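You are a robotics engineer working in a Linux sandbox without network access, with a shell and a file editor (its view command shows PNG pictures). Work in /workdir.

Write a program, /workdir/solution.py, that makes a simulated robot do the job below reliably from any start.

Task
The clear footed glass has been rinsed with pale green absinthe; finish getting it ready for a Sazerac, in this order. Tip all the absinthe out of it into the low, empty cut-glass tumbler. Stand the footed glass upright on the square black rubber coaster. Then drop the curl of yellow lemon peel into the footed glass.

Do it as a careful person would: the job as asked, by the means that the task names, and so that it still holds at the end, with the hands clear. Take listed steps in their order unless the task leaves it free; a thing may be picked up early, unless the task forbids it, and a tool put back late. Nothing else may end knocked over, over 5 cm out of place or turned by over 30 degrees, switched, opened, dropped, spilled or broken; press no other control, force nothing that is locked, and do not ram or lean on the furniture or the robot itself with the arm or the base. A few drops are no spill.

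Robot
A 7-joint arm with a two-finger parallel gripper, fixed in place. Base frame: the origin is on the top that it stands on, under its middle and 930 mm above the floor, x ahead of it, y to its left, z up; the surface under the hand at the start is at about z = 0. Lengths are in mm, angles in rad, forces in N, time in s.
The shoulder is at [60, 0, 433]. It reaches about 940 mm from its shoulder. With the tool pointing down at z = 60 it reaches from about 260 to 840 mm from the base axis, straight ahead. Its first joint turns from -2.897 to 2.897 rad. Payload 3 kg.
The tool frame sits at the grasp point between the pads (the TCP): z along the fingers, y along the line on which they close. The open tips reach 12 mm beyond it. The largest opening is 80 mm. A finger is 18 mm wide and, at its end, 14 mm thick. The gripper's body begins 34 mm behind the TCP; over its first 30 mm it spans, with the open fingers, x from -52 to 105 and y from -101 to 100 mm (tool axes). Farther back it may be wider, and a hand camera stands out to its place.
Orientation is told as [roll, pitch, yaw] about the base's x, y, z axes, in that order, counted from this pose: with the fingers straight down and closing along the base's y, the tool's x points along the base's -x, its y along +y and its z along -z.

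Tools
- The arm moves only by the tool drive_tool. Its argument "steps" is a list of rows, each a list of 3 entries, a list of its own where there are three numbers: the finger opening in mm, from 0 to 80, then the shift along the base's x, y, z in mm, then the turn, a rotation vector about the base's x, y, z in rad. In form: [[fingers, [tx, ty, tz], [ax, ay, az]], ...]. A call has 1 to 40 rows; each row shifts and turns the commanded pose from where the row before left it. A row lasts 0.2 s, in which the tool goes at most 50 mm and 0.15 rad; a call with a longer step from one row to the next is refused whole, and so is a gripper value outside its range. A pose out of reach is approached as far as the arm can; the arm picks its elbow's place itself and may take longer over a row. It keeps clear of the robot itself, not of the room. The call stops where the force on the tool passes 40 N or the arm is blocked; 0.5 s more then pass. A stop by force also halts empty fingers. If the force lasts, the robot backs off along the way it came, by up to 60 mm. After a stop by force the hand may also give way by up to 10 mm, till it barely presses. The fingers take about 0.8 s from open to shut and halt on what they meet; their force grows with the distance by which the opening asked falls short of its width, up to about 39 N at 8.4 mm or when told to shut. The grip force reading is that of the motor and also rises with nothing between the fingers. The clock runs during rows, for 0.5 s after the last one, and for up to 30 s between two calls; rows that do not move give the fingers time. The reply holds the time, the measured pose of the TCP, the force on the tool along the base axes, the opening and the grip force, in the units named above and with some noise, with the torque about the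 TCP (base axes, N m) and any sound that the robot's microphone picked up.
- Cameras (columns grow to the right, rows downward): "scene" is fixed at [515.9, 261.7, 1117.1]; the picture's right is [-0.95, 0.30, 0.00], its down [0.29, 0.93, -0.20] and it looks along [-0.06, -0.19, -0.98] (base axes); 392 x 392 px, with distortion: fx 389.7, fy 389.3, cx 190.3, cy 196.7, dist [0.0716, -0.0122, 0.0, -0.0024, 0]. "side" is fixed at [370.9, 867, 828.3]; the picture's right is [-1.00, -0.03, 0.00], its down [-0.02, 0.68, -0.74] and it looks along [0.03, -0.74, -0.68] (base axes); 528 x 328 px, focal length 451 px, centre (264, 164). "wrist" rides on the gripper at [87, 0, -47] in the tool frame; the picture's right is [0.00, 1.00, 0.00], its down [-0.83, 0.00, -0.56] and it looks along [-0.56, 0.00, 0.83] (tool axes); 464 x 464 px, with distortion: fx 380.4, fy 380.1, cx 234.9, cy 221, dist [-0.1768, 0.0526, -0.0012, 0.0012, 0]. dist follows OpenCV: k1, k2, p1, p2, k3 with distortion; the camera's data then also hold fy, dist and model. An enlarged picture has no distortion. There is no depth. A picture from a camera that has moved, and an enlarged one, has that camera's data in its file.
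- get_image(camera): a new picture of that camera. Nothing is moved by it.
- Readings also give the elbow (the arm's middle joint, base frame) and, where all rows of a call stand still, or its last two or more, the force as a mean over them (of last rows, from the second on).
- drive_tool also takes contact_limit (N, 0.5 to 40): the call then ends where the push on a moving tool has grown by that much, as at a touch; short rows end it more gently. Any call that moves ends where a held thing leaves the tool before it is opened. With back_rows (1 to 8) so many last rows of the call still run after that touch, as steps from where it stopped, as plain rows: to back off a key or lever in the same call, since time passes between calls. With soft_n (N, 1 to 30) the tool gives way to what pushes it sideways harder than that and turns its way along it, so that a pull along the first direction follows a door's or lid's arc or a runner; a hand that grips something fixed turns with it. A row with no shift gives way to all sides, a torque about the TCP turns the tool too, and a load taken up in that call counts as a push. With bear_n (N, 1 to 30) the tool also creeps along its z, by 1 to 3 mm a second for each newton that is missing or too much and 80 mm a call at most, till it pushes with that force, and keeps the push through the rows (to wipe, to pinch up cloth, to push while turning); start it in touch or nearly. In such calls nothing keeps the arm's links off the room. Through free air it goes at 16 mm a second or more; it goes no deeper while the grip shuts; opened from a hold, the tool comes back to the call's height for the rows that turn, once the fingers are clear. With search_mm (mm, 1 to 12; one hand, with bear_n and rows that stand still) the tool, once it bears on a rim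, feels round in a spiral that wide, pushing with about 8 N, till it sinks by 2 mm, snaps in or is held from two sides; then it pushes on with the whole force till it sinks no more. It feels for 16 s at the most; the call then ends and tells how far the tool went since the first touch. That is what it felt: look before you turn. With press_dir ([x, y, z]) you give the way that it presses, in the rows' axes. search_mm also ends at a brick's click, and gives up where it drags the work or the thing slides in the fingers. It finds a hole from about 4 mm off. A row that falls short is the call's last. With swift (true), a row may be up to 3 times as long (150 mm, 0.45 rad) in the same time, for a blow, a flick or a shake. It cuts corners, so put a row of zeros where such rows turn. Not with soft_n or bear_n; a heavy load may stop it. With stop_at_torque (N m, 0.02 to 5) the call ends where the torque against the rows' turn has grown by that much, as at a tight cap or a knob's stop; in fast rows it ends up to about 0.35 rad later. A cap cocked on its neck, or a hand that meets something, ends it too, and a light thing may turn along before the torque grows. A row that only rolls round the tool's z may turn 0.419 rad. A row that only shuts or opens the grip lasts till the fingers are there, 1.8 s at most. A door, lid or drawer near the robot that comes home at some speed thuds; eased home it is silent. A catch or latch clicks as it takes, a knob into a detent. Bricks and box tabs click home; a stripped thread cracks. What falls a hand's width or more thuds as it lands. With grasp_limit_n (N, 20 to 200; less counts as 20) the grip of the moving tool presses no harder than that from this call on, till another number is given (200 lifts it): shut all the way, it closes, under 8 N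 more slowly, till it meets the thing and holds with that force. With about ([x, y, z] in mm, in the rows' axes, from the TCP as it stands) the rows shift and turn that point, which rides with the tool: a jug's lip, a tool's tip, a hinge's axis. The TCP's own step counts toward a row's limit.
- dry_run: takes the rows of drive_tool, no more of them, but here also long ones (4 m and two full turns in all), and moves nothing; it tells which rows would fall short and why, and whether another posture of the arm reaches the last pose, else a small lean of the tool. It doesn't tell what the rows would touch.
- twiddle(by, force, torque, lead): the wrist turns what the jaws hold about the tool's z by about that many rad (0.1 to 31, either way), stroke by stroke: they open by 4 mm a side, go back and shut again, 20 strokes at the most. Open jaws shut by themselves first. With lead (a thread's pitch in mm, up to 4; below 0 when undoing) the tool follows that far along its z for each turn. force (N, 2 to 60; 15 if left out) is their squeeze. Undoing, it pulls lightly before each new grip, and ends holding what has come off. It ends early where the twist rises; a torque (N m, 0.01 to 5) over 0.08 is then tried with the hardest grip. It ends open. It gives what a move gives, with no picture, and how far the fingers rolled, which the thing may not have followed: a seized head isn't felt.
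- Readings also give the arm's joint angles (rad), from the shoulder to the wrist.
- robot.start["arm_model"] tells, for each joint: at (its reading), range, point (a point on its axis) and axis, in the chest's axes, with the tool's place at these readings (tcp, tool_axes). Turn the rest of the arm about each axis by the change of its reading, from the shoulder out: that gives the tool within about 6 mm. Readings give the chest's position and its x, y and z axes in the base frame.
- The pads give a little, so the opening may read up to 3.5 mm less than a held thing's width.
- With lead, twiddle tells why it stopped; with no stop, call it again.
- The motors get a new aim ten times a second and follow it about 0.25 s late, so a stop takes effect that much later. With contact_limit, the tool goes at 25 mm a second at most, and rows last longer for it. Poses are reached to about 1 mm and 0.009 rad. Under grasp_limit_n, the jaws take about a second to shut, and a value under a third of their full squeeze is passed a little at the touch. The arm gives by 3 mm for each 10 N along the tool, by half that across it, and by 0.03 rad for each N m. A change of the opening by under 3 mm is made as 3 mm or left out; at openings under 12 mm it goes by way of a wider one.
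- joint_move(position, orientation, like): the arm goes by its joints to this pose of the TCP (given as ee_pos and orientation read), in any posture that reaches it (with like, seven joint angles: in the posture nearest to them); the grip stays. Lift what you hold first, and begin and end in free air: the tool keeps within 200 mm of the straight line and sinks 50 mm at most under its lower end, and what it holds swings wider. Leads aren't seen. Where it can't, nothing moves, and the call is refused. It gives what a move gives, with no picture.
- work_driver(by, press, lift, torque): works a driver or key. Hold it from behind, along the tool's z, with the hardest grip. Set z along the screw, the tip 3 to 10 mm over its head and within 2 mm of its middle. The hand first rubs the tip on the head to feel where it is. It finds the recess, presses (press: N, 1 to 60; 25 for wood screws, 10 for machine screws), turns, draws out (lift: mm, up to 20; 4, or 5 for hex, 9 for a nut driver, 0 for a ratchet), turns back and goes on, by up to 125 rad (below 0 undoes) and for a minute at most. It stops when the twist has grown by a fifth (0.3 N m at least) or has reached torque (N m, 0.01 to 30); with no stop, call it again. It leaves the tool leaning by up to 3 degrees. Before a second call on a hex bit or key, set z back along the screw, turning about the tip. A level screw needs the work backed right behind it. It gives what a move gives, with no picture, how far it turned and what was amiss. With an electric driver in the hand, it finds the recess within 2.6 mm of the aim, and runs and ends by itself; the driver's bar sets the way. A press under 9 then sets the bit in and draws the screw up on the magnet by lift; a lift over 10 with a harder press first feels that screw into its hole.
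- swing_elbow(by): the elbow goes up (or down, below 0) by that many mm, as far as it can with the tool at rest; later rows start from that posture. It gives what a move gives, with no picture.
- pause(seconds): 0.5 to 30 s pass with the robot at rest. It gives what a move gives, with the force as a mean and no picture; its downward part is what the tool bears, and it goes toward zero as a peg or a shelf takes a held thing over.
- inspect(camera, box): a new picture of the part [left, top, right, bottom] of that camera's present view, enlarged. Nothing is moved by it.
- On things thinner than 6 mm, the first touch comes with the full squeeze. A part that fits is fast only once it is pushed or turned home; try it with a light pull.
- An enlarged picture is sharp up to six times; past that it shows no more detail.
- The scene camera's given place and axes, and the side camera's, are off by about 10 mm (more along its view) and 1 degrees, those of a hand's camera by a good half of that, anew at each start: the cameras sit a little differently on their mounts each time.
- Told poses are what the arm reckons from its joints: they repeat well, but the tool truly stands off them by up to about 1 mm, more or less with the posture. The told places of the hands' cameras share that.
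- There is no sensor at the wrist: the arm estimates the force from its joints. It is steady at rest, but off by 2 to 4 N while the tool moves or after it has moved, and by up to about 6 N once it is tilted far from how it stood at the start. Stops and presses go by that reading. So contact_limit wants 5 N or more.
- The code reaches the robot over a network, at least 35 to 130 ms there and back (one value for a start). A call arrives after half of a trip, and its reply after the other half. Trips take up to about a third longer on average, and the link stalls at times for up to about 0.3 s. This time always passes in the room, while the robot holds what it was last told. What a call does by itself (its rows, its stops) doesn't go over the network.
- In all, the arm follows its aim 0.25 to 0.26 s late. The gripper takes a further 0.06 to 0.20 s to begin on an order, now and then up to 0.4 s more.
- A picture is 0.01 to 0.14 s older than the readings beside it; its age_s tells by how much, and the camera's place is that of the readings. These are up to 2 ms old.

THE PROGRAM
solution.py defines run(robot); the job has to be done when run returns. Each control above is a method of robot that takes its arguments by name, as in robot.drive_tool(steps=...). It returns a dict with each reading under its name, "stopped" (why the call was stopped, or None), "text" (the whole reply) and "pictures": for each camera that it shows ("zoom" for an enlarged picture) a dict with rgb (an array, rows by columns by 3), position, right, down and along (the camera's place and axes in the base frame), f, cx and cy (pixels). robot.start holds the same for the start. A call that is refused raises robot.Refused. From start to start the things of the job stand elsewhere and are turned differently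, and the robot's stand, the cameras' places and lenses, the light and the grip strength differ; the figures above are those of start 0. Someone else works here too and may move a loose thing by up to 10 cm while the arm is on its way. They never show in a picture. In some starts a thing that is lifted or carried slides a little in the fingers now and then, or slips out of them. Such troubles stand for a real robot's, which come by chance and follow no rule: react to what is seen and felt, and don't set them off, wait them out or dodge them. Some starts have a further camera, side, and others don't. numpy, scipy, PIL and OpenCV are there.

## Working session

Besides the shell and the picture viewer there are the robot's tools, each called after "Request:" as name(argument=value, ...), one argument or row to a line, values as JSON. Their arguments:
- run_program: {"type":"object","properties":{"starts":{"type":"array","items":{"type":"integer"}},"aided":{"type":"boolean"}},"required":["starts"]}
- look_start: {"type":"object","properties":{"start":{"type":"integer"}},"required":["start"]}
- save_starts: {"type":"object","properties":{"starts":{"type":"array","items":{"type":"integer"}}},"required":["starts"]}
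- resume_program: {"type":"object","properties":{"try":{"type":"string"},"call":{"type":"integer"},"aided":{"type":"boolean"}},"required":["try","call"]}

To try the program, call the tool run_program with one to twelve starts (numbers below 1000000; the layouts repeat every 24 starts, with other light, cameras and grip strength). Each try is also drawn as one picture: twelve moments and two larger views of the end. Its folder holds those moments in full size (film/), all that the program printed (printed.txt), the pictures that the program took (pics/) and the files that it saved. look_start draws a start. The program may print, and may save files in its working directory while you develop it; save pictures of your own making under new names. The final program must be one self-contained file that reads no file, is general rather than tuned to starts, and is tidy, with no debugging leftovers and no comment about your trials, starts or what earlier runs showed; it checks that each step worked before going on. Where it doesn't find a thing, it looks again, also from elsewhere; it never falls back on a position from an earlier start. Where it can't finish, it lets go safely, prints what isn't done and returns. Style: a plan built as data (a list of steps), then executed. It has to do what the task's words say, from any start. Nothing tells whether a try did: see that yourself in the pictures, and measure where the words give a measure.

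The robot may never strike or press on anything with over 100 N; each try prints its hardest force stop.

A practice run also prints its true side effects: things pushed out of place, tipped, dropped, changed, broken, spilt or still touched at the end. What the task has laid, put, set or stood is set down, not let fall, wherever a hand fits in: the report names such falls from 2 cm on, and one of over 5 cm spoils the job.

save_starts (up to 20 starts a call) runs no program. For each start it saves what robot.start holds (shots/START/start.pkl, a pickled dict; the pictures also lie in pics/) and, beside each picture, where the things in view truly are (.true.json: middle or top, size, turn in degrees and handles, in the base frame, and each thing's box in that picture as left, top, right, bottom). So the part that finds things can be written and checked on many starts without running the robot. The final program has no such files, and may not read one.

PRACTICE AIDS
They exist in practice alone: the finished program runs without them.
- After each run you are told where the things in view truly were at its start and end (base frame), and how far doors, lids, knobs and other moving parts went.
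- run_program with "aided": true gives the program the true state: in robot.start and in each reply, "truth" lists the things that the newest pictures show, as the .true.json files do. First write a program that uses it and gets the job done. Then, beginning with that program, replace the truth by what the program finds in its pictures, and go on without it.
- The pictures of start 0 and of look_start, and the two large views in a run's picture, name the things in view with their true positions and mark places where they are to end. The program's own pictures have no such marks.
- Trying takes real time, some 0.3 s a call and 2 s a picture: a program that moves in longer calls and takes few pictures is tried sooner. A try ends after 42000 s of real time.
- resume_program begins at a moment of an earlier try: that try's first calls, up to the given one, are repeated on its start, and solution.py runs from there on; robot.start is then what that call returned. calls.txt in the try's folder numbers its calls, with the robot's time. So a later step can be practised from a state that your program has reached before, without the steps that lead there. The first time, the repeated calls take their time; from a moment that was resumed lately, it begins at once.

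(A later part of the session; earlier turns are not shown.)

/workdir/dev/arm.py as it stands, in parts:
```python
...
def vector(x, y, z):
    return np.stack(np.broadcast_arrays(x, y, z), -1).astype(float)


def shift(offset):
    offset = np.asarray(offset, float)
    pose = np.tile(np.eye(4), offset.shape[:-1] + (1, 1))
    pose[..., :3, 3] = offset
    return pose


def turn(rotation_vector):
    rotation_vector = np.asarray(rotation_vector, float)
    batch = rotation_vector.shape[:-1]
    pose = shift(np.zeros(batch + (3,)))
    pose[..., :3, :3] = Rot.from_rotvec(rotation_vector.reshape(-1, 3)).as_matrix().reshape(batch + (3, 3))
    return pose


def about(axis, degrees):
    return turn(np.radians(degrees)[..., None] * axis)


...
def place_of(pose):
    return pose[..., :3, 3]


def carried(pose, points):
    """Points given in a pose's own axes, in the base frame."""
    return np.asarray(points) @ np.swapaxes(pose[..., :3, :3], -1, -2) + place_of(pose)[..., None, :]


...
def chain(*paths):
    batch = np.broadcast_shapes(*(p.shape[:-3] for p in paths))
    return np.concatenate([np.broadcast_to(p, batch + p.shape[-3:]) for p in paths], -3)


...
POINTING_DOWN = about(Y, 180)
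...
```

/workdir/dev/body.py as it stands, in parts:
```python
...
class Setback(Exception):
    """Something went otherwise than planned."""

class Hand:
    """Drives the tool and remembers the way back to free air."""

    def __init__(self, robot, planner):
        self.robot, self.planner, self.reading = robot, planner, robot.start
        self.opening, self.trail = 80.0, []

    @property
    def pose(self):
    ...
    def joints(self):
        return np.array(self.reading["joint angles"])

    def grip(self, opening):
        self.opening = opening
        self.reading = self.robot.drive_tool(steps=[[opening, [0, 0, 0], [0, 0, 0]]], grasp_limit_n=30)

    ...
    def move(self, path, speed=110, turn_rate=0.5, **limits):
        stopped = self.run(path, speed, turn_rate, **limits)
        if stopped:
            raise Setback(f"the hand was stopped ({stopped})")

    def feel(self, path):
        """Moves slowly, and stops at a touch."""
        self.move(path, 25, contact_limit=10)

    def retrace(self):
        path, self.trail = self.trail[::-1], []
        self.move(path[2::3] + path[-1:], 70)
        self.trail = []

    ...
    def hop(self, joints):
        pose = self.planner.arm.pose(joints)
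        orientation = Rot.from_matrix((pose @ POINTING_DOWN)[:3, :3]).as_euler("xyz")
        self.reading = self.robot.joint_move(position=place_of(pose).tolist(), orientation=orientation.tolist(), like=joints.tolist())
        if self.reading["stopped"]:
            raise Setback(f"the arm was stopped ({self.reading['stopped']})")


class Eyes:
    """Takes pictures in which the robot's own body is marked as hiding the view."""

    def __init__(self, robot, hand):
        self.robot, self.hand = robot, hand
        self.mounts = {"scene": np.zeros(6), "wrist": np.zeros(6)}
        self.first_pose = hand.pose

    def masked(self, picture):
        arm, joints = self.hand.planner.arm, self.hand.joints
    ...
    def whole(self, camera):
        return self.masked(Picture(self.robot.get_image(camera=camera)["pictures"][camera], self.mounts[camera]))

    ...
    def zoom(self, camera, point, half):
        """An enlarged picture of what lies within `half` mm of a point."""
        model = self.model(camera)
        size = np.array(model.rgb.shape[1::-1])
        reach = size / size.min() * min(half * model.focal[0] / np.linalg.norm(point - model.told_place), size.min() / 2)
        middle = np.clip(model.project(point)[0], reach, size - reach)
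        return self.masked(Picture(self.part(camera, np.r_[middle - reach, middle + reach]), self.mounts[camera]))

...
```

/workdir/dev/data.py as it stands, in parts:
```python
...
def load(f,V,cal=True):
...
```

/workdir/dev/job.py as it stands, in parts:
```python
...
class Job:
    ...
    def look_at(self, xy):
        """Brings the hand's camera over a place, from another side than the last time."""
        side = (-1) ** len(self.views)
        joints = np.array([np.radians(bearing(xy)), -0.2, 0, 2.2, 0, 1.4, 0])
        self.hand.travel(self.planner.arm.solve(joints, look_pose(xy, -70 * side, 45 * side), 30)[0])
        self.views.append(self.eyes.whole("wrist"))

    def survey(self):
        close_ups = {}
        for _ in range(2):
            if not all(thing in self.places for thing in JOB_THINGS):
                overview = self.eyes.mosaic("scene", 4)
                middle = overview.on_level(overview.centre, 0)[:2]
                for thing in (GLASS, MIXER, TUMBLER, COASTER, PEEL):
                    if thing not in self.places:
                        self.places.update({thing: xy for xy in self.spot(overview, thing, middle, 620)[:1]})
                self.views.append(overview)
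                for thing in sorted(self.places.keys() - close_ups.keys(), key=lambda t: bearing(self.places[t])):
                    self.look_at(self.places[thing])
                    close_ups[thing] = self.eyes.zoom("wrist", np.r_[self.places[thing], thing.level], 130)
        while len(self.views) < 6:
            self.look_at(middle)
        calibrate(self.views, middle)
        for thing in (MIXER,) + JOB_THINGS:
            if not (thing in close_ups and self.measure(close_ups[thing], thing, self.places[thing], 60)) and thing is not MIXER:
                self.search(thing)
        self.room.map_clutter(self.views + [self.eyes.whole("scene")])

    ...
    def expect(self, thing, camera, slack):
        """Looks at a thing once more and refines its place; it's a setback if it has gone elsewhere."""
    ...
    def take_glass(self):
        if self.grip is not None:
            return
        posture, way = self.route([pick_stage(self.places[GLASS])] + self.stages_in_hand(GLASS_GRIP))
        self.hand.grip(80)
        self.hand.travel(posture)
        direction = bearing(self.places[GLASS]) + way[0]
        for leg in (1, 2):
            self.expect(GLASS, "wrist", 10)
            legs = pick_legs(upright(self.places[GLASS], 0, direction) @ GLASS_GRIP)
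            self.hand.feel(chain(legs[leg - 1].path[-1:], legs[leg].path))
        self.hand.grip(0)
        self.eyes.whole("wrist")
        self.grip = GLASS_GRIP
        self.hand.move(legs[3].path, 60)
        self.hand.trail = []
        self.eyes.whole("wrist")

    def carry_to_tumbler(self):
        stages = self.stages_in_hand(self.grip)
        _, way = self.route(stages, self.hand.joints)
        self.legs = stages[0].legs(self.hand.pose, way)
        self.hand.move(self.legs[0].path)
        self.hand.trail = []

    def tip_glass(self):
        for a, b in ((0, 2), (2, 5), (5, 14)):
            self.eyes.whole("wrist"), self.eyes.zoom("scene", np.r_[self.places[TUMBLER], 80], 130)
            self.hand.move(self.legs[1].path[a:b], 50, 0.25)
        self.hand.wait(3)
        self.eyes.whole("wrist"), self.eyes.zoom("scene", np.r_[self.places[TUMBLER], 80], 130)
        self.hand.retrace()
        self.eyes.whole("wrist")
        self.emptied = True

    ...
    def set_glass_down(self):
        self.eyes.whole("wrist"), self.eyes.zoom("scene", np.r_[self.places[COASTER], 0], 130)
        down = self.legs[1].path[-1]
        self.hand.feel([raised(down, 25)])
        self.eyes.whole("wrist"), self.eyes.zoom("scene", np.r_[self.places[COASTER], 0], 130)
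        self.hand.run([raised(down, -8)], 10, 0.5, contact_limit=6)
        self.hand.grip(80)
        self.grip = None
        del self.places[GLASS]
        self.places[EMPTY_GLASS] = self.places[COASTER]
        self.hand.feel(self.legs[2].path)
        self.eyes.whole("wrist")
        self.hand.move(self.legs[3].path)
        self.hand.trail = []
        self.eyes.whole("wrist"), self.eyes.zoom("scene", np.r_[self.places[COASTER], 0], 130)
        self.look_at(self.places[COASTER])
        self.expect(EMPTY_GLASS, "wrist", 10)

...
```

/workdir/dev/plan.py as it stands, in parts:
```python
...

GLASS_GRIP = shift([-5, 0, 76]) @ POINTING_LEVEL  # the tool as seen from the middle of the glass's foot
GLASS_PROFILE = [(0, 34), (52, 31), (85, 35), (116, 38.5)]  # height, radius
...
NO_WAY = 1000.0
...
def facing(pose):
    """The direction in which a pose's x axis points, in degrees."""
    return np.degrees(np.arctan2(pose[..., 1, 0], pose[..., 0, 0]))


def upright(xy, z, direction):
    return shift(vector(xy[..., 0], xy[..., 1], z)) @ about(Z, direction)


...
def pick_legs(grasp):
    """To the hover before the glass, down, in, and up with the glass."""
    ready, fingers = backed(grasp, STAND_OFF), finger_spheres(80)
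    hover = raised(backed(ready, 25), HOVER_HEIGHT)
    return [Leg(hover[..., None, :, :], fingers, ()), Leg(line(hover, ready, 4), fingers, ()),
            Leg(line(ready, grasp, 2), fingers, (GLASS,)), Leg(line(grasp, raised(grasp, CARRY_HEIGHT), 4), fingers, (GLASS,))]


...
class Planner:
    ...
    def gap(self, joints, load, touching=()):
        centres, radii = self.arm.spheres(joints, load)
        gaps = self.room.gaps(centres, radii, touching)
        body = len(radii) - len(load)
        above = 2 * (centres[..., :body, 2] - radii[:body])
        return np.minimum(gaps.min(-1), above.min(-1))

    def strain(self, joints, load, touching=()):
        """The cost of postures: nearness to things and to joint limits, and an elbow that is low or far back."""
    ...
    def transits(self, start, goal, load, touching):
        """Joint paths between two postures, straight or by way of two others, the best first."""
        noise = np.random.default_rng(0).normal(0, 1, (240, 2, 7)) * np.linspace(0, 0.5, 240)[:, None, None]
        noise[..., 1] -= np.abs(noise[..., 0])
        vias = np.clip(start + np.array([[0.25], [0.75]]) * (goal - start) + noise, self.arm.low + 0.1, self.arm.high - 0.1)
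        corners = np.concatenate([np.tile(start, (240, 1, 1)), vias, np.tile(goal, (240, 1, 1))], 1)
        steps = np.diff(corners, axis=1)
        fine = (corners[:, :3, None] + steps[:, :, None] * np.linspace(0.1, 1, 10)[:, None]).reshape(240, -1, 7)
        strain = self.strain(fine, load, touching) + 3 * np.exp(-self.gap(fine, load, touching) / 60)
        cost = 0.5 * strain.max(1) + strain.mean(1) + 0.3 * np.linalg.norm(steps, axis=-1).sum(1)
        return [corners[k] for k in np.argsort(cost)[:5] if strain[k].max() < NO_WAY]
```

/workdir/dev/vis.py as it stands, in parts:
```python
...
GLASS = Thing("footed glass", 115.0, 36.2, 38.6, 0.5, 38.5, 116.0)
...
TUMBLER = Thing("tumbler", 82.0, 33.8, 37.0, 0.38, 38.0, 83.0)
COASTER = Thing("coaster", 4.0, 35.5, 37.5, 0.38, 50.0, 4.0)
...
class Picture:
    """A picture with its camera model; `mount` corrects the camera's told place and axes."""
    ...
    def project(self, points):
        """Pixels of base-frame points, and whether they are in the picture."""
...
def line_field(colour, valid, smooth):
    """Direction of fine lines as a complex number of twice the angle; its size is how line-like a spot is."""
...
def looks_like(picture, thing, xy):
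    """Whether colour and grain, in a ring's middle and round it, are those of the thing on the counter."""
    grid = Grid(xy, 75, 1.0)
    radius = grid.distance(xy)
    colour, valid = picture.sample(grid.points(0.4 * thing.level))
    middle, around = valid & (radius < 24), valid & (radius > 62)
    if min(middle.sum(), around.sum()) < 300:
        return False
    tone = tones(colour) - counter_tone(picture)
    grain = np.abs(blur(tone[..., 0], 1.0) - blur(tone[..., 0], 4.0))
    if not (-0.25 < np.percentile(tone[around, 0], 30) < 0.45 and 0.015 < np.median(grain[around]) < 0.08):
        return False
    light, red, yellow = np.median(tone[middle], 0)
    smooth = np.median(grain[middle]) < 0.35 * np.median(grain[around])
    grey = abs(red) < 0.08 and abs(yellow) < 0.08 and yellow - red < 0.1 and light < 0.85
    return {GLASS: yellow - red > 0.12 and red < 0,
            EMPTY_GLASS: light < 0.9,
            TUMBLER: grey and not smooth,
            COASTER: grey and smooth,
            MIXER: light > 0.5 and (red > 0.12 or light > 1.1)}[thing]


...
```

```bash
cd /workdir; cut -c1-190 runs/010_start14/log.txt | grep -v '^ ' | head -70
cat > dev/show.py <<'E'
"""python3 dev/show.py run from to [size] [gamma]: montage of the pictures of those calls"""
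import sys,pickle,cv2,numpy as np,glob
D=pickle.load(open(glob.glob(f'/workdir/runs/{sys.argv[1]}')[0]+'/d.pkl','rb')); a,b=int(sys.argv[2]),int(sys.argv[3]); n=int(sys.argv[4]) if len(sys.argv)>4 else 300; g=float(sys.argv[5]) if len(sys.argv)>5 else .75
ims=[]
for i,c in enumerate(D['calls']):
    if a<=i<=b:
        for k,p in c['pictures'].items():
            im=cv2.resize((255*(p['rgb']/255)**g).astype(np.uint8),(n,n),interpolation=cv2.INTER_AREA); cv2.putText(im,f"{i} {c['args'].get('camera')} {c['who'][0][:14]}",(3,14),0,.45,(0,255,255)); ims.append(im)
w=min(len(ims),1500//n)
while len(ims)%w: ims.append(ims[0]*0)
cv2.imwrite('/workdir/pics/m.png',np.vstack([np.hstack(ims[i:i+w]) for i in range(0,len(ims),w)])[...,::-1])
E
python3 dev/show.py 010_start14 46 200 300
```

```text
0 start  0.0 [497.0, 35.0, 437.0] 79.9 0.1 [0.0, 0.0, 0.0]   G=[419, 10, 58, 0] T=[603, 30, 42, 0] C=[383, 384, 2, 0] P=[169, 200, 13, 0]
18 joint_move survey/look_at 8.0 [509.0, -64.0, 464.0] 79.9 0.0 [0.5, -0.8, -2.9]  
19 joint_move survey/look_at 9.7 [494.0, -22.0, 486.0] 79.9 0.0 [1.0, -1.8, -3.2]  
20 joint_move survey/look_at 11.0 [402.0, 38.0, 364.0] 79.9 0.1 [-1.4, 1.4, -0.9]  
23 joint_move survey/look_at 13.2 [448.0, 96.0, 520.0] 79.9 0.0 [0.2, -1.7, -2.6]  
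24 joint_move survey/look_at 14.5 [596.0, -43.0, 543.0] 79.9 0.1 [0.0, -2.4, -4.1]  
25 joint_move survey/look_at 15.9 [565.0, 9.0, 367.0] 79.9 0.0 [-0.6, -0.8, 1.1]  
28 joint_move survey/look_at 18.6 [522.0, 209.0, 554.0] 79.9 0.0 [-0.4, -2.4, -1.6]  
29 joint_move survey/look_at 20.7 [522.0, 255.0, 545.0] 79.9 0.1 [0.2, -2.5, -3.0]  
30 joint_move survey/look_at 22.1 [520.0, 299.0, 539.0] 79.9 0.2 [0.6, -2.0, -2.5]  
31 joint_move survey/look_at 23.4 [336.0, 380.0, 367.0] 79.9 0.1 [-1.4, -0.8, -0.4]   M=[387, 489, 75, 0]
34 joint_move survey/look_at 26.2 [278.0, 450.0, 549.0] 79.9 0.2 [-1.7, -1.9, -1.8]  
35 joint_move survey/look_at 28.2 [459.0, 448.0, 556.0] 79.9 0.1 [-0.1, -1.7, -4.3]  
36 joint_move survey/look_at 29.7 [380.0, 449.0, 369.0] 79.9 0.1 [1.0, -2.2, -1.6]  
39 joint_move survey/look_at 32.6 [261.0, 466.0, 554.0] 79.9 0.0 [0.0, -2.0, -3.1]  
40 joint_move survey/look_at 34.8 [298.0, 423.0, 527.0] 79.9 0.1 [-0.4, -2.2, -1.0]  
41 joint_move survey/look_at 36.2 [328.0, 377.0, 501.0] 79.9 0.0 [-0.9, 0.4, -0.7]  
42 joint_move survey/look_at 37.5 [181.0, 301.0, 356.0] 79.9 0.1 [-0.9, 0.0, 1.3]  
ROUTE (array([ 0.68,  0.71,  0.05,  2.16, -0.9 ,  1.77, -0.19]), array([-90.]), np.float64(7.216164883332548))
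46 drive_tool take_glass 47.3 [181.0, 301.0, 356.0] 79.9 0.1 [-1.2, -0.1, 1.2]  
47 joint_move take_glass 49.0 [279.0, 171.0, 324.0] 79.9 0.1 [-3.3, 0.8, 2.2]  
48 joint_move take_glass 50.6 [399.0, 128.0, 275.0] 79.9 0.0 [-2.9, -1.2, 2.7]  
49 joint_move take_glass 51.9 [418.0, 96.0, 186.0] 79.9 0.0 [-1.4, -1.3, 3.0]  
51 drive_tool take_glass 57.6 [417.0, 70.0, 75.0] 79.9 0.1 [-1.8, -1.6, 1.5]  
53 drive_tool take_glass 61.1 [419.0, 9.0, 76.0] 79.9 0.0 [-1.8, -1.7, 2.9]   G=[419, 8, 58, 0]
54 drive_tool take_glass 62.6 [419.0, 9.0, 76.0] 68.5 31.9 [-1.9, -2.4, 2.2]  
56 drive_tool take_glass 66.5 [418.0, 9.0, 251.0] 68.5 31.1 [-1.4, -1.4, -2.0]   G=[419, 8, 233, 1]
ROUTE (array([ 0.62,  0.45, -0.04,  2.42, -1.03,  1.7 , -0.25]), array([0., 1.]), np.float64(6.083258943348188))
58 drive_tool carry_to_tumbler 70.5 [513.0, 70.0, 250.0] 68.5 31.5 [-2.8, -3.3, -1.8]   G=[514, 69, 232, 1]
61 drive_tool tip_glass 73.3 [515.0, 69.0, 165.0] 68.5 32.1 [-1.1, -3.2, 0.2]   G=[512, 70, 147, 12]
64 drive_tool tip_glass 76.9 [535.0, 62.0, 133.0] 68.5 31.8 [-1.1, -0.8, -1.3]   G=[523, 66, 120, 45]
67 drive_tool tip_glass 83.3 [589.0, 40.0, 159.0] 68.3 31.5 [-4.2, -0.7, 1.0]   G=[573, 45, 166, 115]
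68 pause tip_glass 86.9 [589.0, 40.0, 160.0] 68.3 31.2 [-4.0, -0.8, 0.9]  
71 drive_tool tip_glass 94.7 [513.0, 70.0, 250.0] 68.3 31.9 [-1.6, -3.9, -2.0]   G=[513, 69, 232, 1]
ROUTE (array([ 0.66,  0.62, -0.07,  2.09, -1.07,  1.76, -0.4 ]), array([-192.]), np.float64(2.6399044122894306))
73 drive_tool carry_to_coaster 103.0 [387.0, 380.0, 250.0] 68.3 31.7 [-3.7, 2.2, -2.6]   G=[385, 381, 232, 1]
76 drive_tool set_glass_down 109.8 [386.0, 380.0, 107.0] 68.3 31.7 [-3.7, 3.0, -2.0]   G=[385, 381, 88, 1]
79 drive_tool set_glass_down 113.8 [386.0, 380.0, 80.0] 68.3 31.2 [-3.7, 1.8, -1.3] stopped in row 16: the force on the tool changed by as much as was asked; the commanded pose now lies on t
80 drive_tool set_glass_down 114.8 [386.0, 380.0, 80.0] 79.9 0.0 [-3.0, 2.0, -1.3]  
81 drive_tool set_glass_down 117.8 [418.0, 334.0, 79.0] 79.9 0.2 [-3.3, 2.7, -1.9]  
83 drive_tool set_glass_down 119.7 [417.0, 335.0, 190.0] 79.9 0.1 [-3.7, 2.9, -2.7]  
86 joint_move set_glass_down/look_at 121.7 [349.0, 302.0, 260.0] 79.9 0.1 [-3.6, 4.0, 1.4]  
87 joint_move set_glass_down/look_at 123.1 [313.0, 278.0, 284.0] 79.9 0.1 [-3.6, 2.4, 2.6]  
88 joint_move set_glass_down/look_at 124.5 [322.0, 259.0, 319.0] 79.9 0.1 [-1.9, -0.2, 1.0]  
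89 joint_move set_glass_down/look_at 125.8 [376.0, 339.0, 367.0] 79.9 0.0 [-0.1, -2.5, -0.7]  
stand the glass on the coaster: the emptied glass isn't where it was
92 joint_move search/look_at 127.8 [466.0, 297.0, 408.0] 79.9 0.2 [-0.5, -1.6, -2.0]  
93 joint_move search/look_at 129.3 [445.0, 362.0, 479.0] 79.9 0.1 [-1.6, -1.8, -4.0]  
94 joint_move search/look_at 130.7 [339.0, 370.0, 368.0] 79.9 0.0 [-1.9, 0.1, 0.2]  
Traceback (most recent call last):
KeyError: Thing(name='footed glass', level=115.0, inner=36.2, outer=38.6, votes=0.5, radius=38.5, top=116.0)
cpu 19.126850101 {'mixing glass': array([386.66, 488.67]), 'tumbler': array([605.19,  29.89]), 'coaster': array([383.73, 384.47]), 'lemon peel': array([169.06, 200.29]), 'emptied glass': arr
```

View /workdir/pics/m.png

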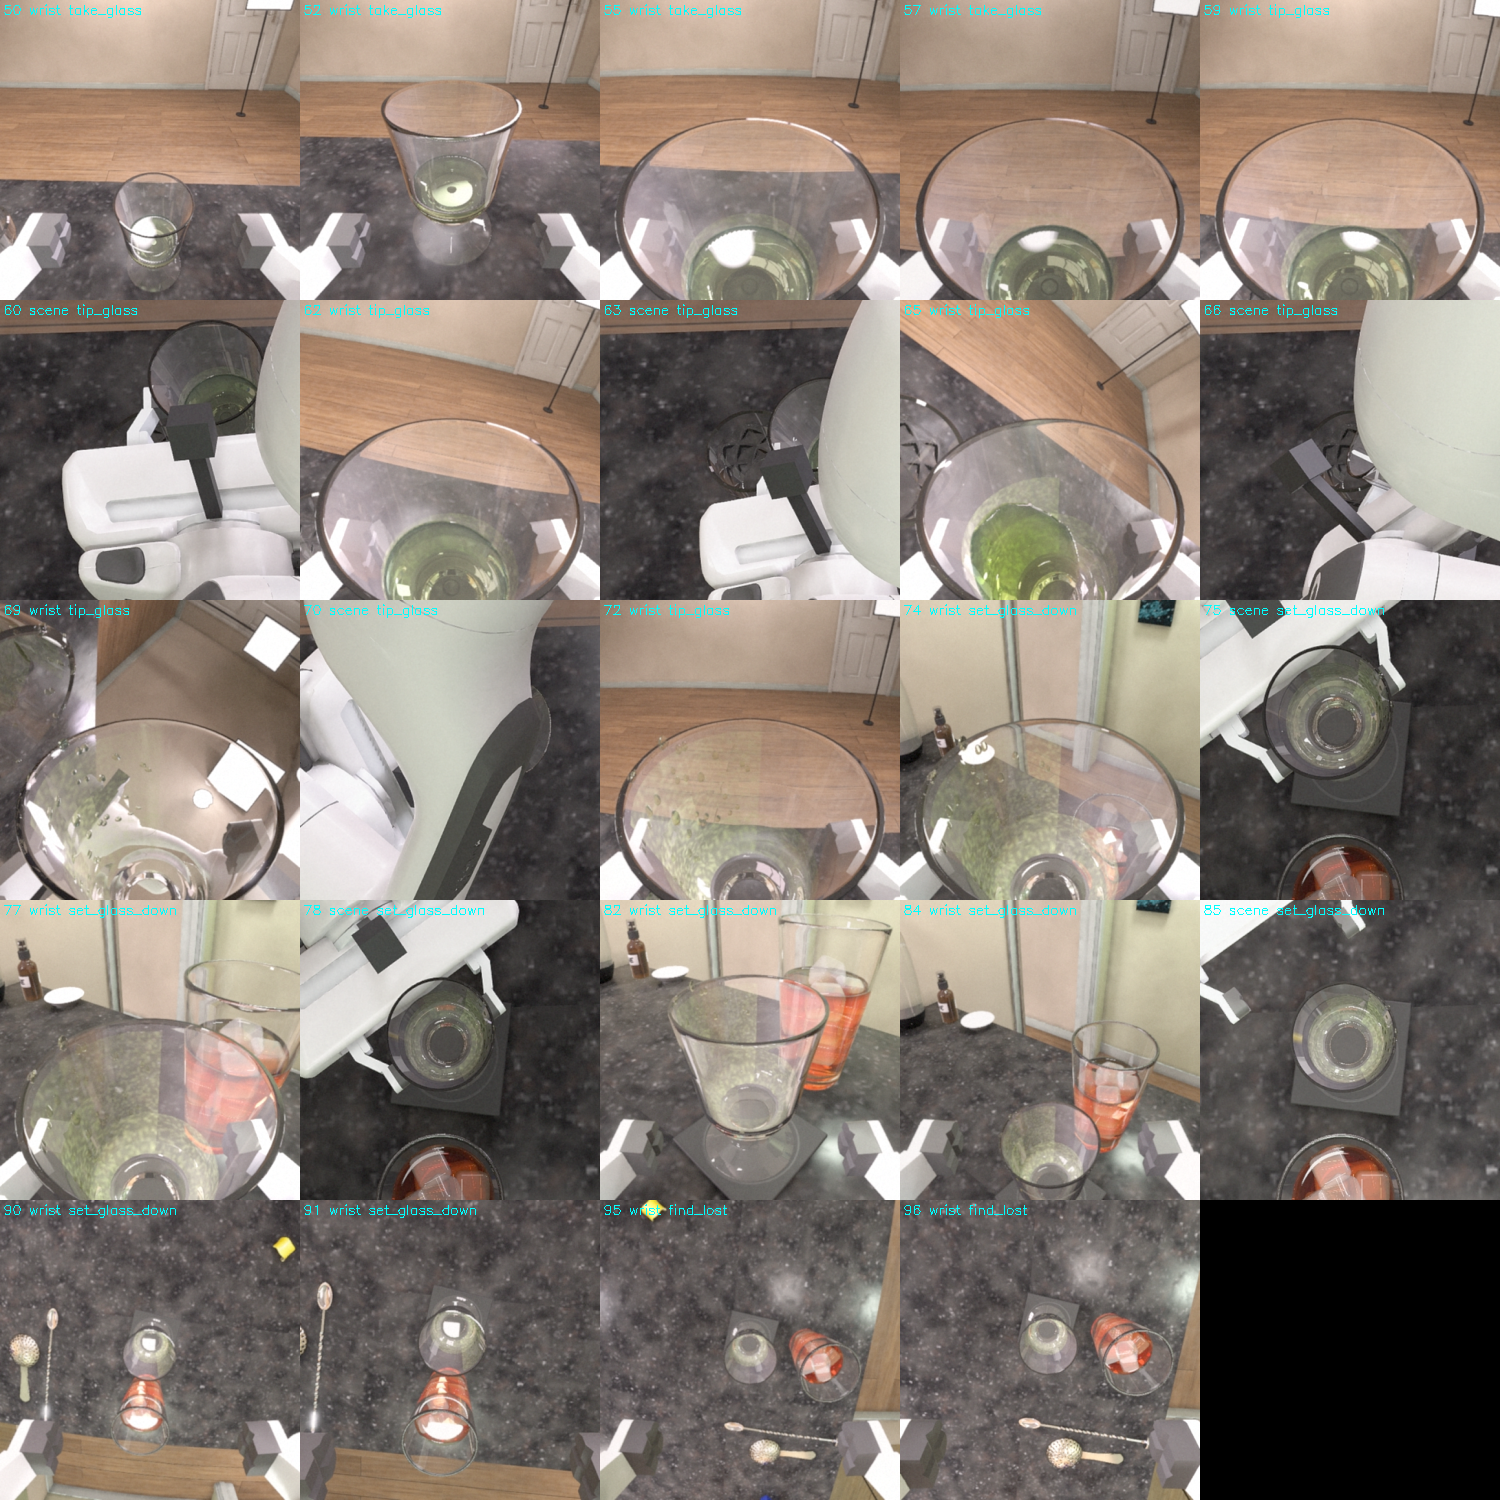

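```bash
cd /workdir; cat > dev/rim.py <<'E'
from arm import *


def rim_support(picture, field, glass):
    """How well lines in the picture follow the rim of the glass in each of these poses."""
    angle = np.radians(np.arange(0, 361, 4))
    ring = vector(np.cos(angle), np.sin(angle), 0) * (GLASS.inner + GLASS.outer) / 2 + GLASS.level * Z
    pixels, inside = picture.project(carried(glass, ring))
    step = np.diff(pixels[..., 0] + 1j * pixels[..., 1])
    seen = ndimage.map_coordinates(field, np.moveaxis(pixels[..., 1:, ::-1] + pixels[..., :-1, ::-1], -1, 0) / 2, order=1)
    return -(np.real(seen * np.conj(step / np.abs(step)) ** 2) * inside[..., 1:]).mean(-1)
E
cat > /tmp/r1.py <<'E'
import sys; sys.path.insert(0,'/workdir/dev')
from plan import *; from rim import *; import pickle,glob
np.set_printoptions(precision=1,suppress=True,linewidth=170)
D=pickle.load(open(glob.glob('/workdir/runs/'+sys.argv[1])[0]+'/d.pkl','rb')); print(D['mounts']['wrist']*[1,1,1,57,57,57]); ims=[]
for i,c in enumerate(D['calls']):
    if 'ee_pos' in c: tool=shift(c['ee_pos'])@turn(Rot.from_euler('xyz',c['orientation']).as_rotvec())@POINTING_DOWN
    if c['args'].get('camera')!='wrist' or abs(tool[2,2])>.1 and tool[2,3]>300: continue
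    p=Picture(list(c['pictures'].values())[0],D['mounts']['wrist']); G=[t for t in c['truth'] if t['name']=='footed glass'][0]
    if G['tilt']>30: continue
    g0=upright(np.array(G['centre']),G['centre'][2]-58,facing(tool@np.linalg.inv(GLASS_GRIP)))
    if G['tilt']>5: continue
    dist=np.linalg.norm(carried(g0,[115*Z])[0]-p.told_place); res=[]
    for sm in (1.0,.5):
        f=line_field(p.rgb.astype(np.float32),p.free>0,sm*p.focal[0]/dist)
        def cost(x): return -rim_support(p,f,g0@shift(np.r_[x[:3]]+115*Z)@about(Y,x[3] if len(x)>3 else 0)@shift(-115*Z))
        for n in (3,4):
            r=optimize.minimize(cost,np.zeros(n),method='Nelder-Mead',options=dict(initial_simplex=np.r_[[np.zeros(n)],2*np.eye(n)],xatol=.05)); res+=[r.x,round(-float(r.fun),2)]
    print(i,round(dist),*res)
    im=p.rgb.copy(); a=np.radians(np.arange(0,360,6))
    for rad,z in((36.2,116),(38.5,116)):
        for u in p.project(carried(g0,vector(rad*np.cos(a),rad*np.sin(a),z)))[0]: cv2.circle(im,tuple(np.round(u).astype(int)),1,(255,0,0),-1)
    ims.append(im)
cv2.imwrite('/workdir/pics/m.png',np.hstack(ims[1:4])[...,::-1])
E
python3 /tmp/r1.py 010_start14
```

```text
[ 1.1 -0.6 -6.6  0.2 -0.1 -0.2]
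50 206 [ 2.1  0.4 -1.9] 0.9 [ 4.5  0.4 -4.9 -3.2] 0.9 [ 2.6  0.5 -2.8] 0.93 [ 3.3  0.5 -3.5 -1.4] 0.93
52 117 [2.6 0.3 1. ] 0.87 [ 4.4  0.1 -0.  -1.1] 0.87 [1.9 0.7 1.4] 0.91 [ 4.3 -0.1  0.1 -1.1] 0.91
55 67 [ 1.8 -0.5  0.2] 0.8 [ 1.5 -0.5  0.5  0.3] 0.8 [ 1.4 -0.4  1.2] 0.82 [ 1.4 -0.4  1.1 -0. ] 0.82
57 67 [ 0.7 -1.   0.8] 0.83 [ 0.6 -1.   0.9  0.1] 0.83 [ 0.9 -1.   0.4] 0.84 [ 0.9 -1.   0.4 -0.3] 0.84
59 67 [ 0.8 -1.4  0.5] 0.83 [ 0.9 -1.4  0.4 -0.4] 0.83 [ 0.8 -1.1  0.5] 0.85 [ 1.  -1.1  0.4 -0.8] 0.86
72 67 [ 0.7 -0.5  0.7] 0.8 [ 0.8 -0.6  0.6 -0.4] 0.8 [ 0.7 -0.4  0.8] 0.83 [ 1.  -0.4  0.4 -0.8] 0.83
74 69 [-0.2 -1.7  0.9] 0.67 [-0.4 -1.7  1.3  0.4] 0.67 [-0.5 -1.8  1.8] 0.7 [-0.5 -1.8  1.9 -0.1] 0.7
77 68 [ 0.4 -1.4 -0. ] 0.63 [ 0.2 -1.4  0.2  0.4] 0.63 [ 0.1 -1.4  0.7] 0.68 [ 0.2 -1.5  0.6 -0.2] 0.68
82 115 [-0.2 -0.4  0.2] 0.75 [-0.6 -0.4  0.5  0.5] 0.75 [-1.3  0.3  1.1] 0.8 [-1.4  0.2  1.3  0.9] 0.81
84 189 [ 1.5 -1.7 -4.1] 0.84 [ 2.6 -1.6 -6.1 -2.8] 0.85 [ 1.2 -1.5 -3.3] 0.87 [ 2.2 -1.5 -5.  -2.3] 0.88
```

View /workdir/pics/m.png

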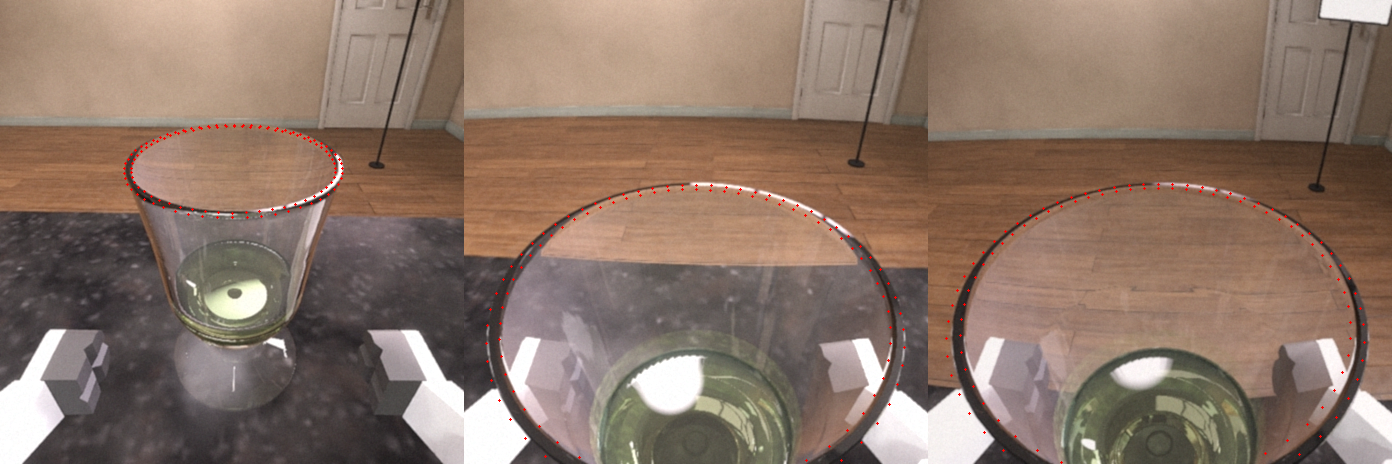

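```bash
cd /workdir; python3 - <<'E'
s=open('dev/plan.py').read()
s=s.replace("shift([-5, 0, 76])","shift([-6, 0, 76])")
i=s.index("        strain = self.strain(fine, load, touching) + 3")
s=s[:i]+'''        strain = self.strain(fine, load, touching)
        cost = strain.max(1) + 2 * strain.mean(1) + np.linalg.norm(steps, axis=-1).sum(1)
        cost += 6 * np.exp(-self.gap(fine[:, 3:-4], load, touching).min(1) / 35)
        return [corners[k] if k else corners[0, ::3] for k in np.argsort(cost)[:5] if strain[k].max() < NO_WAY]
'''
open('dev/plan.py','w').write(s)
s=open('dev/body.py').read()
s=s.replace('''        orientation = Rot.from_matrix((pose @ POINTING_DOWN)[:3, :3]).as_euler("xyz")
        self.reading = self.robot.joint_move(position=place_of(pose).tolist(), orientation=orientation.tolist(), like=joints.tolist())
''','''        self.reading = self.robot.joint_move(position=place_of(pose).tolist(), orientation=roll_pitch_yaw(pose), like=joints.tolist())
''')
s=s.replace('''class Hand:''','''def roll_pitch_yaw(pose):
    yaw = facing(pose @ POINTING_DOWN)
    rest = about(Z, -yaw) @ pose @ POINTING_DOWN
    return [float(np.arctan2(-rest[1, 2], rest[1, 1])), float(np.arctan2(-rest[2, 0], rest[0, 0])), float(np.radians(yaw))]


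def rim_support(picture, field, glass):
    """How well lines in the picture follow the rim of the footed glass in each of these poses."""
    angle = np.radians(np.arange(0, 361, 4))
    ring = vector(np.cos(angle), np.sin(angle), 0) * (GLASS.inner + GLASS.outer) / 2 + GLASS.level * Z
    pixels, inside = picture.project(carried(glass, ring))
    step = np.diff(pixels[..., 0] + 1j * pixels[..., 1]) + 1e-6
    seen = ndimage.map_coordinates(field, np.moveaxis(pixels[..., 1:, ::-1] + pixels[..., :-1, ::-1], -1, 0) / 2, order=1)
    return -(np.real(seen * np.conj(step / np.abs(step)) ** 2) * inside[..., 1:]).mean(-1)


def fit_rim(picture, guess, spans):
    """The glass's pose from a close view of its rim, or None; spans bound its shift (x, y, z) and its pitch."""
    def moved(change):
        return guess @ shift(change[..., :3] + GLASS.level * Z) @ about(Y, change[..., 3]) @ shift(-GLASS.level * Z)

    pixels_per_mm = picture.focal[0] / np.linalg.norm(carried(guess, [GLASS.level * Z]) - picture.told_place)
    field = line_field(picture.rgb.astype(np.float32), np.ones_like(picture.free, bool), 0.8 * pixels_per_mm)
    changes = options(*(np.linspace(-span, span, 2 * int(np.ceil(span / step)) + 1) for span, step in zip(spans, (2, 2, 2, 4))))
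    support = np.concatenate([rim_support(picture, field, moved(part)) for part in np.array_split(changes, 1 + len(changes) // 4000)])
    free = np.array(spans) > 0
    fits = [optimize.minimize(lambda x: -rim_support(picture, field, moved(x * free)), start, method="Nelder-Mead",
                              options=dict(initial_simplex=start + np.eye(5, 4, -1), xatol=0.05, fatol=1e-3))
            for start in changes[np.argsort(-support)[:3]]]
    best = min(fits, key=lambda fit: fit.fun)
    print("RIM", best.x * free, round(-best.fun, 2))
    return moved(best.x * free) if best.fun < -0.4 else None


class Hand:''')
open('dev/body.py','w').write(s)
s=open('dev/vis.py').read()
s=s.replace("EMPTY_GLASS: light < 0.9,","EMPTY_GLASS: red < 0.12,")
open('dev/vis.py','w').write(s)
s=open('dev/job.py').read()
s=s.replace('''        if self.grip is not None:
            return
''','''        if self.grip is not None or GLASS not in self.places:
            return
''')
i=s.index("        for leg in (1, 2):\n            self.expect(GLASS"); j=s.index("    def carry_to_tumbler")
s=s[:i]+'''        self.expect(GLASS, "wrist", 10)
        glass = upright(self.places[GLASS], 0, direction)
        self.hand.feel(pick_legs(glass @ GLASS_GRIP)[1].path)
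        seen = fit_rim(self.eyes.whole("wrist"), glass, (10, 10, 4, 0))
        if seen is None:
            raise Setback("the footed glass isn't before the hand")
        legs = pick_legs(upright(place_of(seen), 0, direction) @ GLASS_GRIP)
        self.hand.feel(chain(legs[1].path[-1:], legs[2].path))
        self.hand.grip(0)
        self.grip = GLASS_GRIP
        self.check_grip()
        self.hand.move(legs[3].path, 60)
        self.hand.trail = []
        self.check_grip()

    def check_grip(self):
        glass = fit_rim(self.eyes.whole("wrist"), self.hand.pose @ np.linalg.inv(GLASS_GRIP), (16, 2, 24, 20))
        if glass is None:
            print("glass lost")
            raise KeyError
        self.grip = np.linalg.inv(glass) @ self.hand.pose

'''+s[j:]
s=s.replace('''            self.eyes.whole("wrist"), self.eyes.zoom("scene", np.r_[self.places[TUMBLER], 80], 130)
            self.hand.move''','''            self.check_grip()
            self.hand.move''')
s=s.replace('''        self.eyes.whole("wrist"), self.eyes.zoom("scene", np.r_[self.places[TUMBLER], 80], 130)
        self.hand.retrace()
        self.eyes.whole("wrist")''','''        self.eyes.whole("wrist")
        self.hand.retrace()
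        self.check_grip()''')
s=s.replace('''        self.eyes.whole("wrist"), self.eyes.zoom("scene", np.r_[self.places[COASTER], 0], 130)
        down''','''        self.check_grip(), self.eyes.zoom("scene", np.r_[self.places[COASTER], 0], 130)
        down''').replace('''        self.eyes.whole("wrist"), self.eyes.zoom("scene", np.r_[self.places[COASTER], 0], 130)
        self.hand.run''','''        self.check_grip()
        self.hand.run''').replace('''        self.eyes.whole("wrist"), self.eyes.zoom("scene", np.r_[self.places[COASTER], 0], 130)
        self.look_at''','''        self.look_at''')
open('dev/job.py','w').write(s)
E
```

```text
(no output)
```

Request:
run_program(
  starts=[0,1,3,4,5,6,7,8],
  aided=true,
)

```text
start 0: the program ran to its end; ended at 125 s after 83 calls; force stops 0; side effects: none; picture: runs/011_start0/film.png
truly, at the start (base frame, mm): footed glass middle [340.0, 132.0, 58.0], turned -31.0 degrees; cut-glass tumbler middle [753.0, 159.0, 42.0], turned 130.0 degrees; rubber coaster middle [376.0, 313.0, 2.0], turned 25.0 degrees; lemon peel middle [169.0, 200.0, 13.0]
truly, at the end (base frame, mm): footed glass middle [385.0, 309.0, 62.0], turned -52.0 degrees; cut-glass tumbler middle [753.0, 159.0, 42.0], turned 130.0 degrees; rubber coaster middle [376.0, 313.0, 2.0], turned 25.0 degrees; lemon peel middle [169.0, 200.0, 13.0]; ice cube middle [388.0, 483.0, 105.0], turned 38.0 degrees; ice cube middle [396.0, 464.0, 91.0], turned -65.0 degrees; ice cube middle [406.0, 493.0, 90.0], turned 27.0 degrees; mixing glass middle [387.0, 484.0, 75.0], turned 0.0 degrees
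truly, parts that move: gift box lid turns from 0 (shut) to 170 (open) degrees: -0 at the start, -0 to -0 on the way, -0 at the end
 ~~~~~~~~~~~~~~~~~~~~~~^^^
    raise LinAlgError('%d-dimensional array given. Array must be '
            'at least two-dimensional' % a.ndim)
numpy.linalg.LinAlgError: 0-dimensional array given. Array must be at least two-dimensional

stand the glass on the coaster: the emptied glass has been moved
numpy.linalg.LinAlgError: 0-dimensional array given. Array must be at least two-dimensional

start 1: the program ran to its end; ended at 103 s after 88 calls; force stops 0; side effects: none; picture: runs/011_start1/film.png
truly, at the start (base frame, mm): footed glass middle [393.0, 305.0, 58.0], turned -121.0 degrees; cut-glass tumbler middle [125.0, 388.0, 42.0], turned 69.0 degrees; rubber coaster middle [508.0, 148.0, 2.0], turned -138.0 degrees; lemon peel middle [446.0, 375.0, 13.0]
truly, at the end (base frame, mm): footed glass middle [393.0, 305.0, 58.0], turned -121.0 degrees; cut-glass tumbler middle [125.0, 388.0, 42.0], turned 69.0 degrees; rubber coaster middle [508.0, 148.0, 2.0], turned -138.0 degrees; lemon peel middle [446.0, 375.0, 13.0]; ice cube middle [409.0, 91.0, 91.0], turned 160.0 degrees; ice cube middle [429.0, 83.0, 105.0], turned -97.0 degrees; mixing glass middle [430.0, 83.0, 75.0], turned -135.0 degrees; ice cube middle [422.0, 63.0, 90.0], turned -108.0 degrees; soda water bottle middle [799.0, 427.0, 140.0], turned -135.0 degrees; soda bottle cap middle [799.0, 427.0, 270.0], turned -135.0 degrees
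truly, parts that move: atomiser button slides from 0 (shut) to 4 (open) mm: -0 at the start, -0 to -0 on the way, -0 at the end
tip the absinthe into the tumbler: the footed glass isn't where it was
tip the absinthe into the tumbler: the footed glass isn't where it was
tip the absinthe into the tumbler: the footed glass isn't where it was
tip the absinthe into the tumbler: the footed glass isn't where it was
tip the absinthe into the tumbler: the footed glass isn't where it was
Not done: tip the absinthe into the tumbler

start 3: the program ran to its end; ended at 171 s after 109 calls; force stops 0; side effects: none; picture: runs/011_start3/film.png
truly, at the start (base frame, mm): footed glass middle [387.0, 544.0, 58.0], turned 19.0 degrees; cut-glass tumbler middle [172.0, 353.0, 42.0], turned -142.0 degrees; rubber coaster middle [284.0, 487.0, 2.0], turned 50.0 degrees; lemon peel middle [517.0, 446.0, 13.0]
truly, at the end (base frame, mm): footed glass middle [282.0, 490.0, 62.0], turned 178.0 degrees; cut-glass tumbler middle [172.0, 353.0, 42.0], turned -142.0 degrees; rubber coaster middle [284.0, 487.0, 2.0], turned 50.0 degrees; lemon peel middle [291.0, 483.0, 58.0]; ice cube middle [428.0, 214.0, 91.0], turned 160.0 degrees; ice cube middle [447.0, 206.0, 105.0], turned -97.0 degrees; ice cube middle [441.0, 186.0, 90.0], turned -108.0 degrees; mixing glass middle [448.0, 206.0, 75.0], turned -135.0 degrees
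truly, parts that move: atomiser button slides from 0 (shut) to 4 (open) mm: -0 at the start, -0 to -0 on the way, -0 at the end

start 4: the program ran to its end; ended at 180 s after 121 calls; force stops 0; side effects: none; picture: runs/011_start4/film.png
truly, at the start (base frame, mm): footed glass middle [117.0, 736.0, 58.0], turned 112.0 degrees; cut-glass tumbler middle [-63.0, 274.0, 42.0], turned 52.0 degrees; rubber coaster middle [51.0, 564.0, 2.0], turned -68.0 degrees; lemon peel middle [200.0, 731.0, 13.0]
truly, at the end (base frame, mm): footed glass middle [58.0, 556.0, 62.0], turned -163.0 degrees; cut-glass tumbler middle [-63.0, 274.0, 42.0], turned 52.0 degrees; rubber coaster middle [51.0, 564.0, 2.0], turned -68.0 degrees; lemon peel middle [200.0, 731.0, 13.0]; ice cube middle [357.0, 504.0, 91.0], turned -155.0 degrees; ice cube middle [376.0, 512.0, 105.0], turned -52.0 degrees
truly, parts that move: atomiser button slides from 0 (shut) to 4 (open) mm: -0 at the start, -0 to -0 on the way, -0 at the end
 ~~~~~~~~~~~~~~~~~~~~~~^^^
    raise LinAlgError('%d-dimensional array given. Array must be '
            'at least two-dimensional' % a.ndim)
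numpy.linalg.LinAlgError: 0-dimensional array given. Array must be at least two-dimensional

tip the absinthe into the tumbler: the footed glass isn't where it was
tip the absinthe into the tumbler: the footed glass isn't where it was
tip the absinthe into the tumbler: the footed glass isn't where it was
stand the glass on the coaster: the emptied glass has been moved
numpy.linalg.LinAlgError: 0-dimensional array given. Array must be at least two-dimensional

start 5: the program ran to its end; ended at 169 s after 109 calls; force stops 0; side effects: none; picture: runs/011_start5/film.png
truly, at the start (base frame, mm): footed glass middle [445.0, -577.0, 58.0], turned -60.0 degrees; cut-glass tumbler middle [123.0, -282.0, 42.0], turned 44.0 degrees; rubber coaster middle [274.0, -449.0, 2.0], turned 17.0 degrees; lemon peel middle [375.0, -658.0, 13.0]
truly, at the end (base frame, mm): footed glass middle [275.0, -450.0, 62.0], turned -99.0 degrees; cut-glass tumbler middle [123.0, -282.0, 42.0], turned 44.0 degrees; rubber coaster middle [274.0, -449.0, 2.0], turned 17.0 degrees; lemon peel middle [269.0, -440.0, 58.0]; ice cube middle [165.0, -547.0, 91.0], turned 70.0 degrees; ice cube middle [157.0, -566.0, 105.0], turned 173.0 degrees; ice cube middle [137.0, -560.0, 90.0], turned 162.0 degrees; mixing glass middle [157.0, -567.0, 75.0], turned 135.0 degrees
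truly, parts that move: atomiser button slides from 0 (shut) to 4 (open) mm: -0 at the start, -0 to -0 on the way, -0 at the end; gift box lid turns from 0 (shut) to 170 (open) degrees: -0 at the start, -0 to -0 on the way, -0 at the end

start 6: the program ran to its end; ended at 154 s after 109 calls; force stops 0; side effects: none; picture: runs/011_start6/film.png
truly, at the start (base frame, mm): footed glass middle [287.0, -112.0, 58.0], turned -101.0 degrees; cut-glass tumbler middle [524.0, -211.0, 42.0], turned -16.0 degrees; rubber coaster middle [562.0, -40.0, 2.0], turned -144.0 degrees; lemon peel middle [261.0, 22.0, 13.0]; ice cube middle [610.0, 62.0, 105.0], turned -7.0 degrees; ice cube middle [603.0, 42.0, 91.0], turned -110.0 degrees; ice cube middle [630.0, 56.0, 90.0], turned -18.0 degrees
truly, at the end (base frame, mm): footed glass middle [558.0, -39.0, 62.0], turned 18.0 degrees; cut-glass tumbler middle [524.0, -211.0, 42.0], turned -16.0 degrees; rubber coaster middle [562.0, -40.0, 2.0], turned -144.0 degrees; lemon peel middle [556.0, -25.0, 56.0]; ice cube middle [610.0, 62.0, 105.0], turned -7.0 degrees; ice cube middle [603.0, 42.0, 91.0], turned -110.0 degrees; ice cube middle [630.0, 56.0, 90.0], turned -18.0 degrees; mixing glass middle [610.0, 63.0, 75.0], turned -45.0 degrees; bar spoon middle [745.0, -83.0, 8.0], turned -140.0 degrees
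truly, parts that move: gift box lid turns from 0 (shut) to 170 (open) degrees: -0 at the start, -0 to -0 on the way, -0 at the end

start 7: the program ran to its end; ended at 170 s after 110 calls; force stops 0; side effects: none; picture: runs/011_start7/film.png
truly, at the start (base frame, mm): footed glass middle [261.0, 309.0, 58.0], turned 22.0 degrees; cut-glass tumbler middle [638.0, 37.0, 42.0], turned 174.0 degrees; rubber coaster middle [425.0, 257.0, 2.0], turned -163.0 degrees; lemon peel middle [169.0, 200.0, 13.0]; soda water bottle middle [-73.0, 449.0, 140.0], turned 0.0 degrees; absinthe atomiser middle [0.0, 517.0, 53.0], turned 0.0 degrees; ice cube middle [432.0, 430.0, 105.0], turned 38.0 degrees; small white dish middle [79.0, 539.0, 10.0], turned 0.0 degrees; ice cube middle [440.0, 411.0, 91.0], turned -65.0 degrees; ice cube middle [450.0, 440.0, 90.0], turned 27.0 degrees; mixing glass middle [431.0, 431.0, 75.0], turned 0.0 degrees
truly, at the end (base frame, mm): footed glass middle [424.0, 256.0, 62.0], turned -33.0 degrees; cut-glass tumbler middle [638.0, 37.0, 42.0], turned 174.0 degrees; rubber coaster middle [425.0, 257.0, 2.0], turned -163.0 degrees; lemon peel middle [427.0, 248.0, 53.0]; ice cube middle [432.0, 430.0, 105.0], turned 38.0 degrees; ice cube middle [440.0, 411.0, 91.0], turned -65.0 degrees; ice cube middle [450.0, 440.0, 90.0], turned 27.0 degrees; mixing glass middle [431.0, 431.0, 75.0], turned 0.0 degrees
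truly, parts that move: atomiser button slides from 0 (shut) to 4 (open) mm: -0 at the start, -0 to -0 on the way, -0 at the end

start 8: the program ran to its end; ended at 94 s after 67 calls; force stops 0; side effects: footed glass is still touched; picture: runs/011_start8/film.png
truly, at the start (base frame, mm): footed glass middle [489.0, 460.0, 58.0], turned 149.0 degrees; cut-glass tumbler middle [318.0, 167.0, 42.0], turned -158.0 degrees; rubber coaster middle [291.0, -17.0, 2.0], turned -153.0 degrees; lemon peel middle [658.0, 375.0, 13.0]
truly, at the end (base frame, mm): footed glass middle [415.0, 186.0, 233.0], turned 16.0 degrees; cut-glass tumbler middle [318.0, 167.0, 42.0], turned -158.0 degrees; rubber coaster middle [291.0, -17.0, 2.0], turned -153.0 degrees; lemon peel middle [658.0, 375.0, 13.0]; ice cube middle [594.0, 13.0, 91.0], turned 160.0 degrees; ice cube middle [614.0, 6.0, 105.0], turned -97.0 degrees; ice cube middle [608.0, -14.0, 90.0], turned -108.0 degrees; mixing glass middle [615.0, 6.0, 75.0], turned -135.0 degrees; julep strainer middle [520.0, -158.0, 11.0], turned -139.0 degrees; bar spoon middle [553.0, -108.0, 8.0], turned 130.0 degrees
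truly, parts that move: gift box lid turns from 0 (shut) to 170 (open) degrees: -0 at the start, -0 to -0 on the way, -0 at the end
stand the glass on the coaster: the arm has no room for it
stand the glass on the coaster: the arm has no room for it
stand the glass on the coaster: the arm has no room for it
stand the glass on the coaster: the arm has no room for it
stand the glass on the coaster: the arm has no room for it
Not done: stand the glass on the coaster
```

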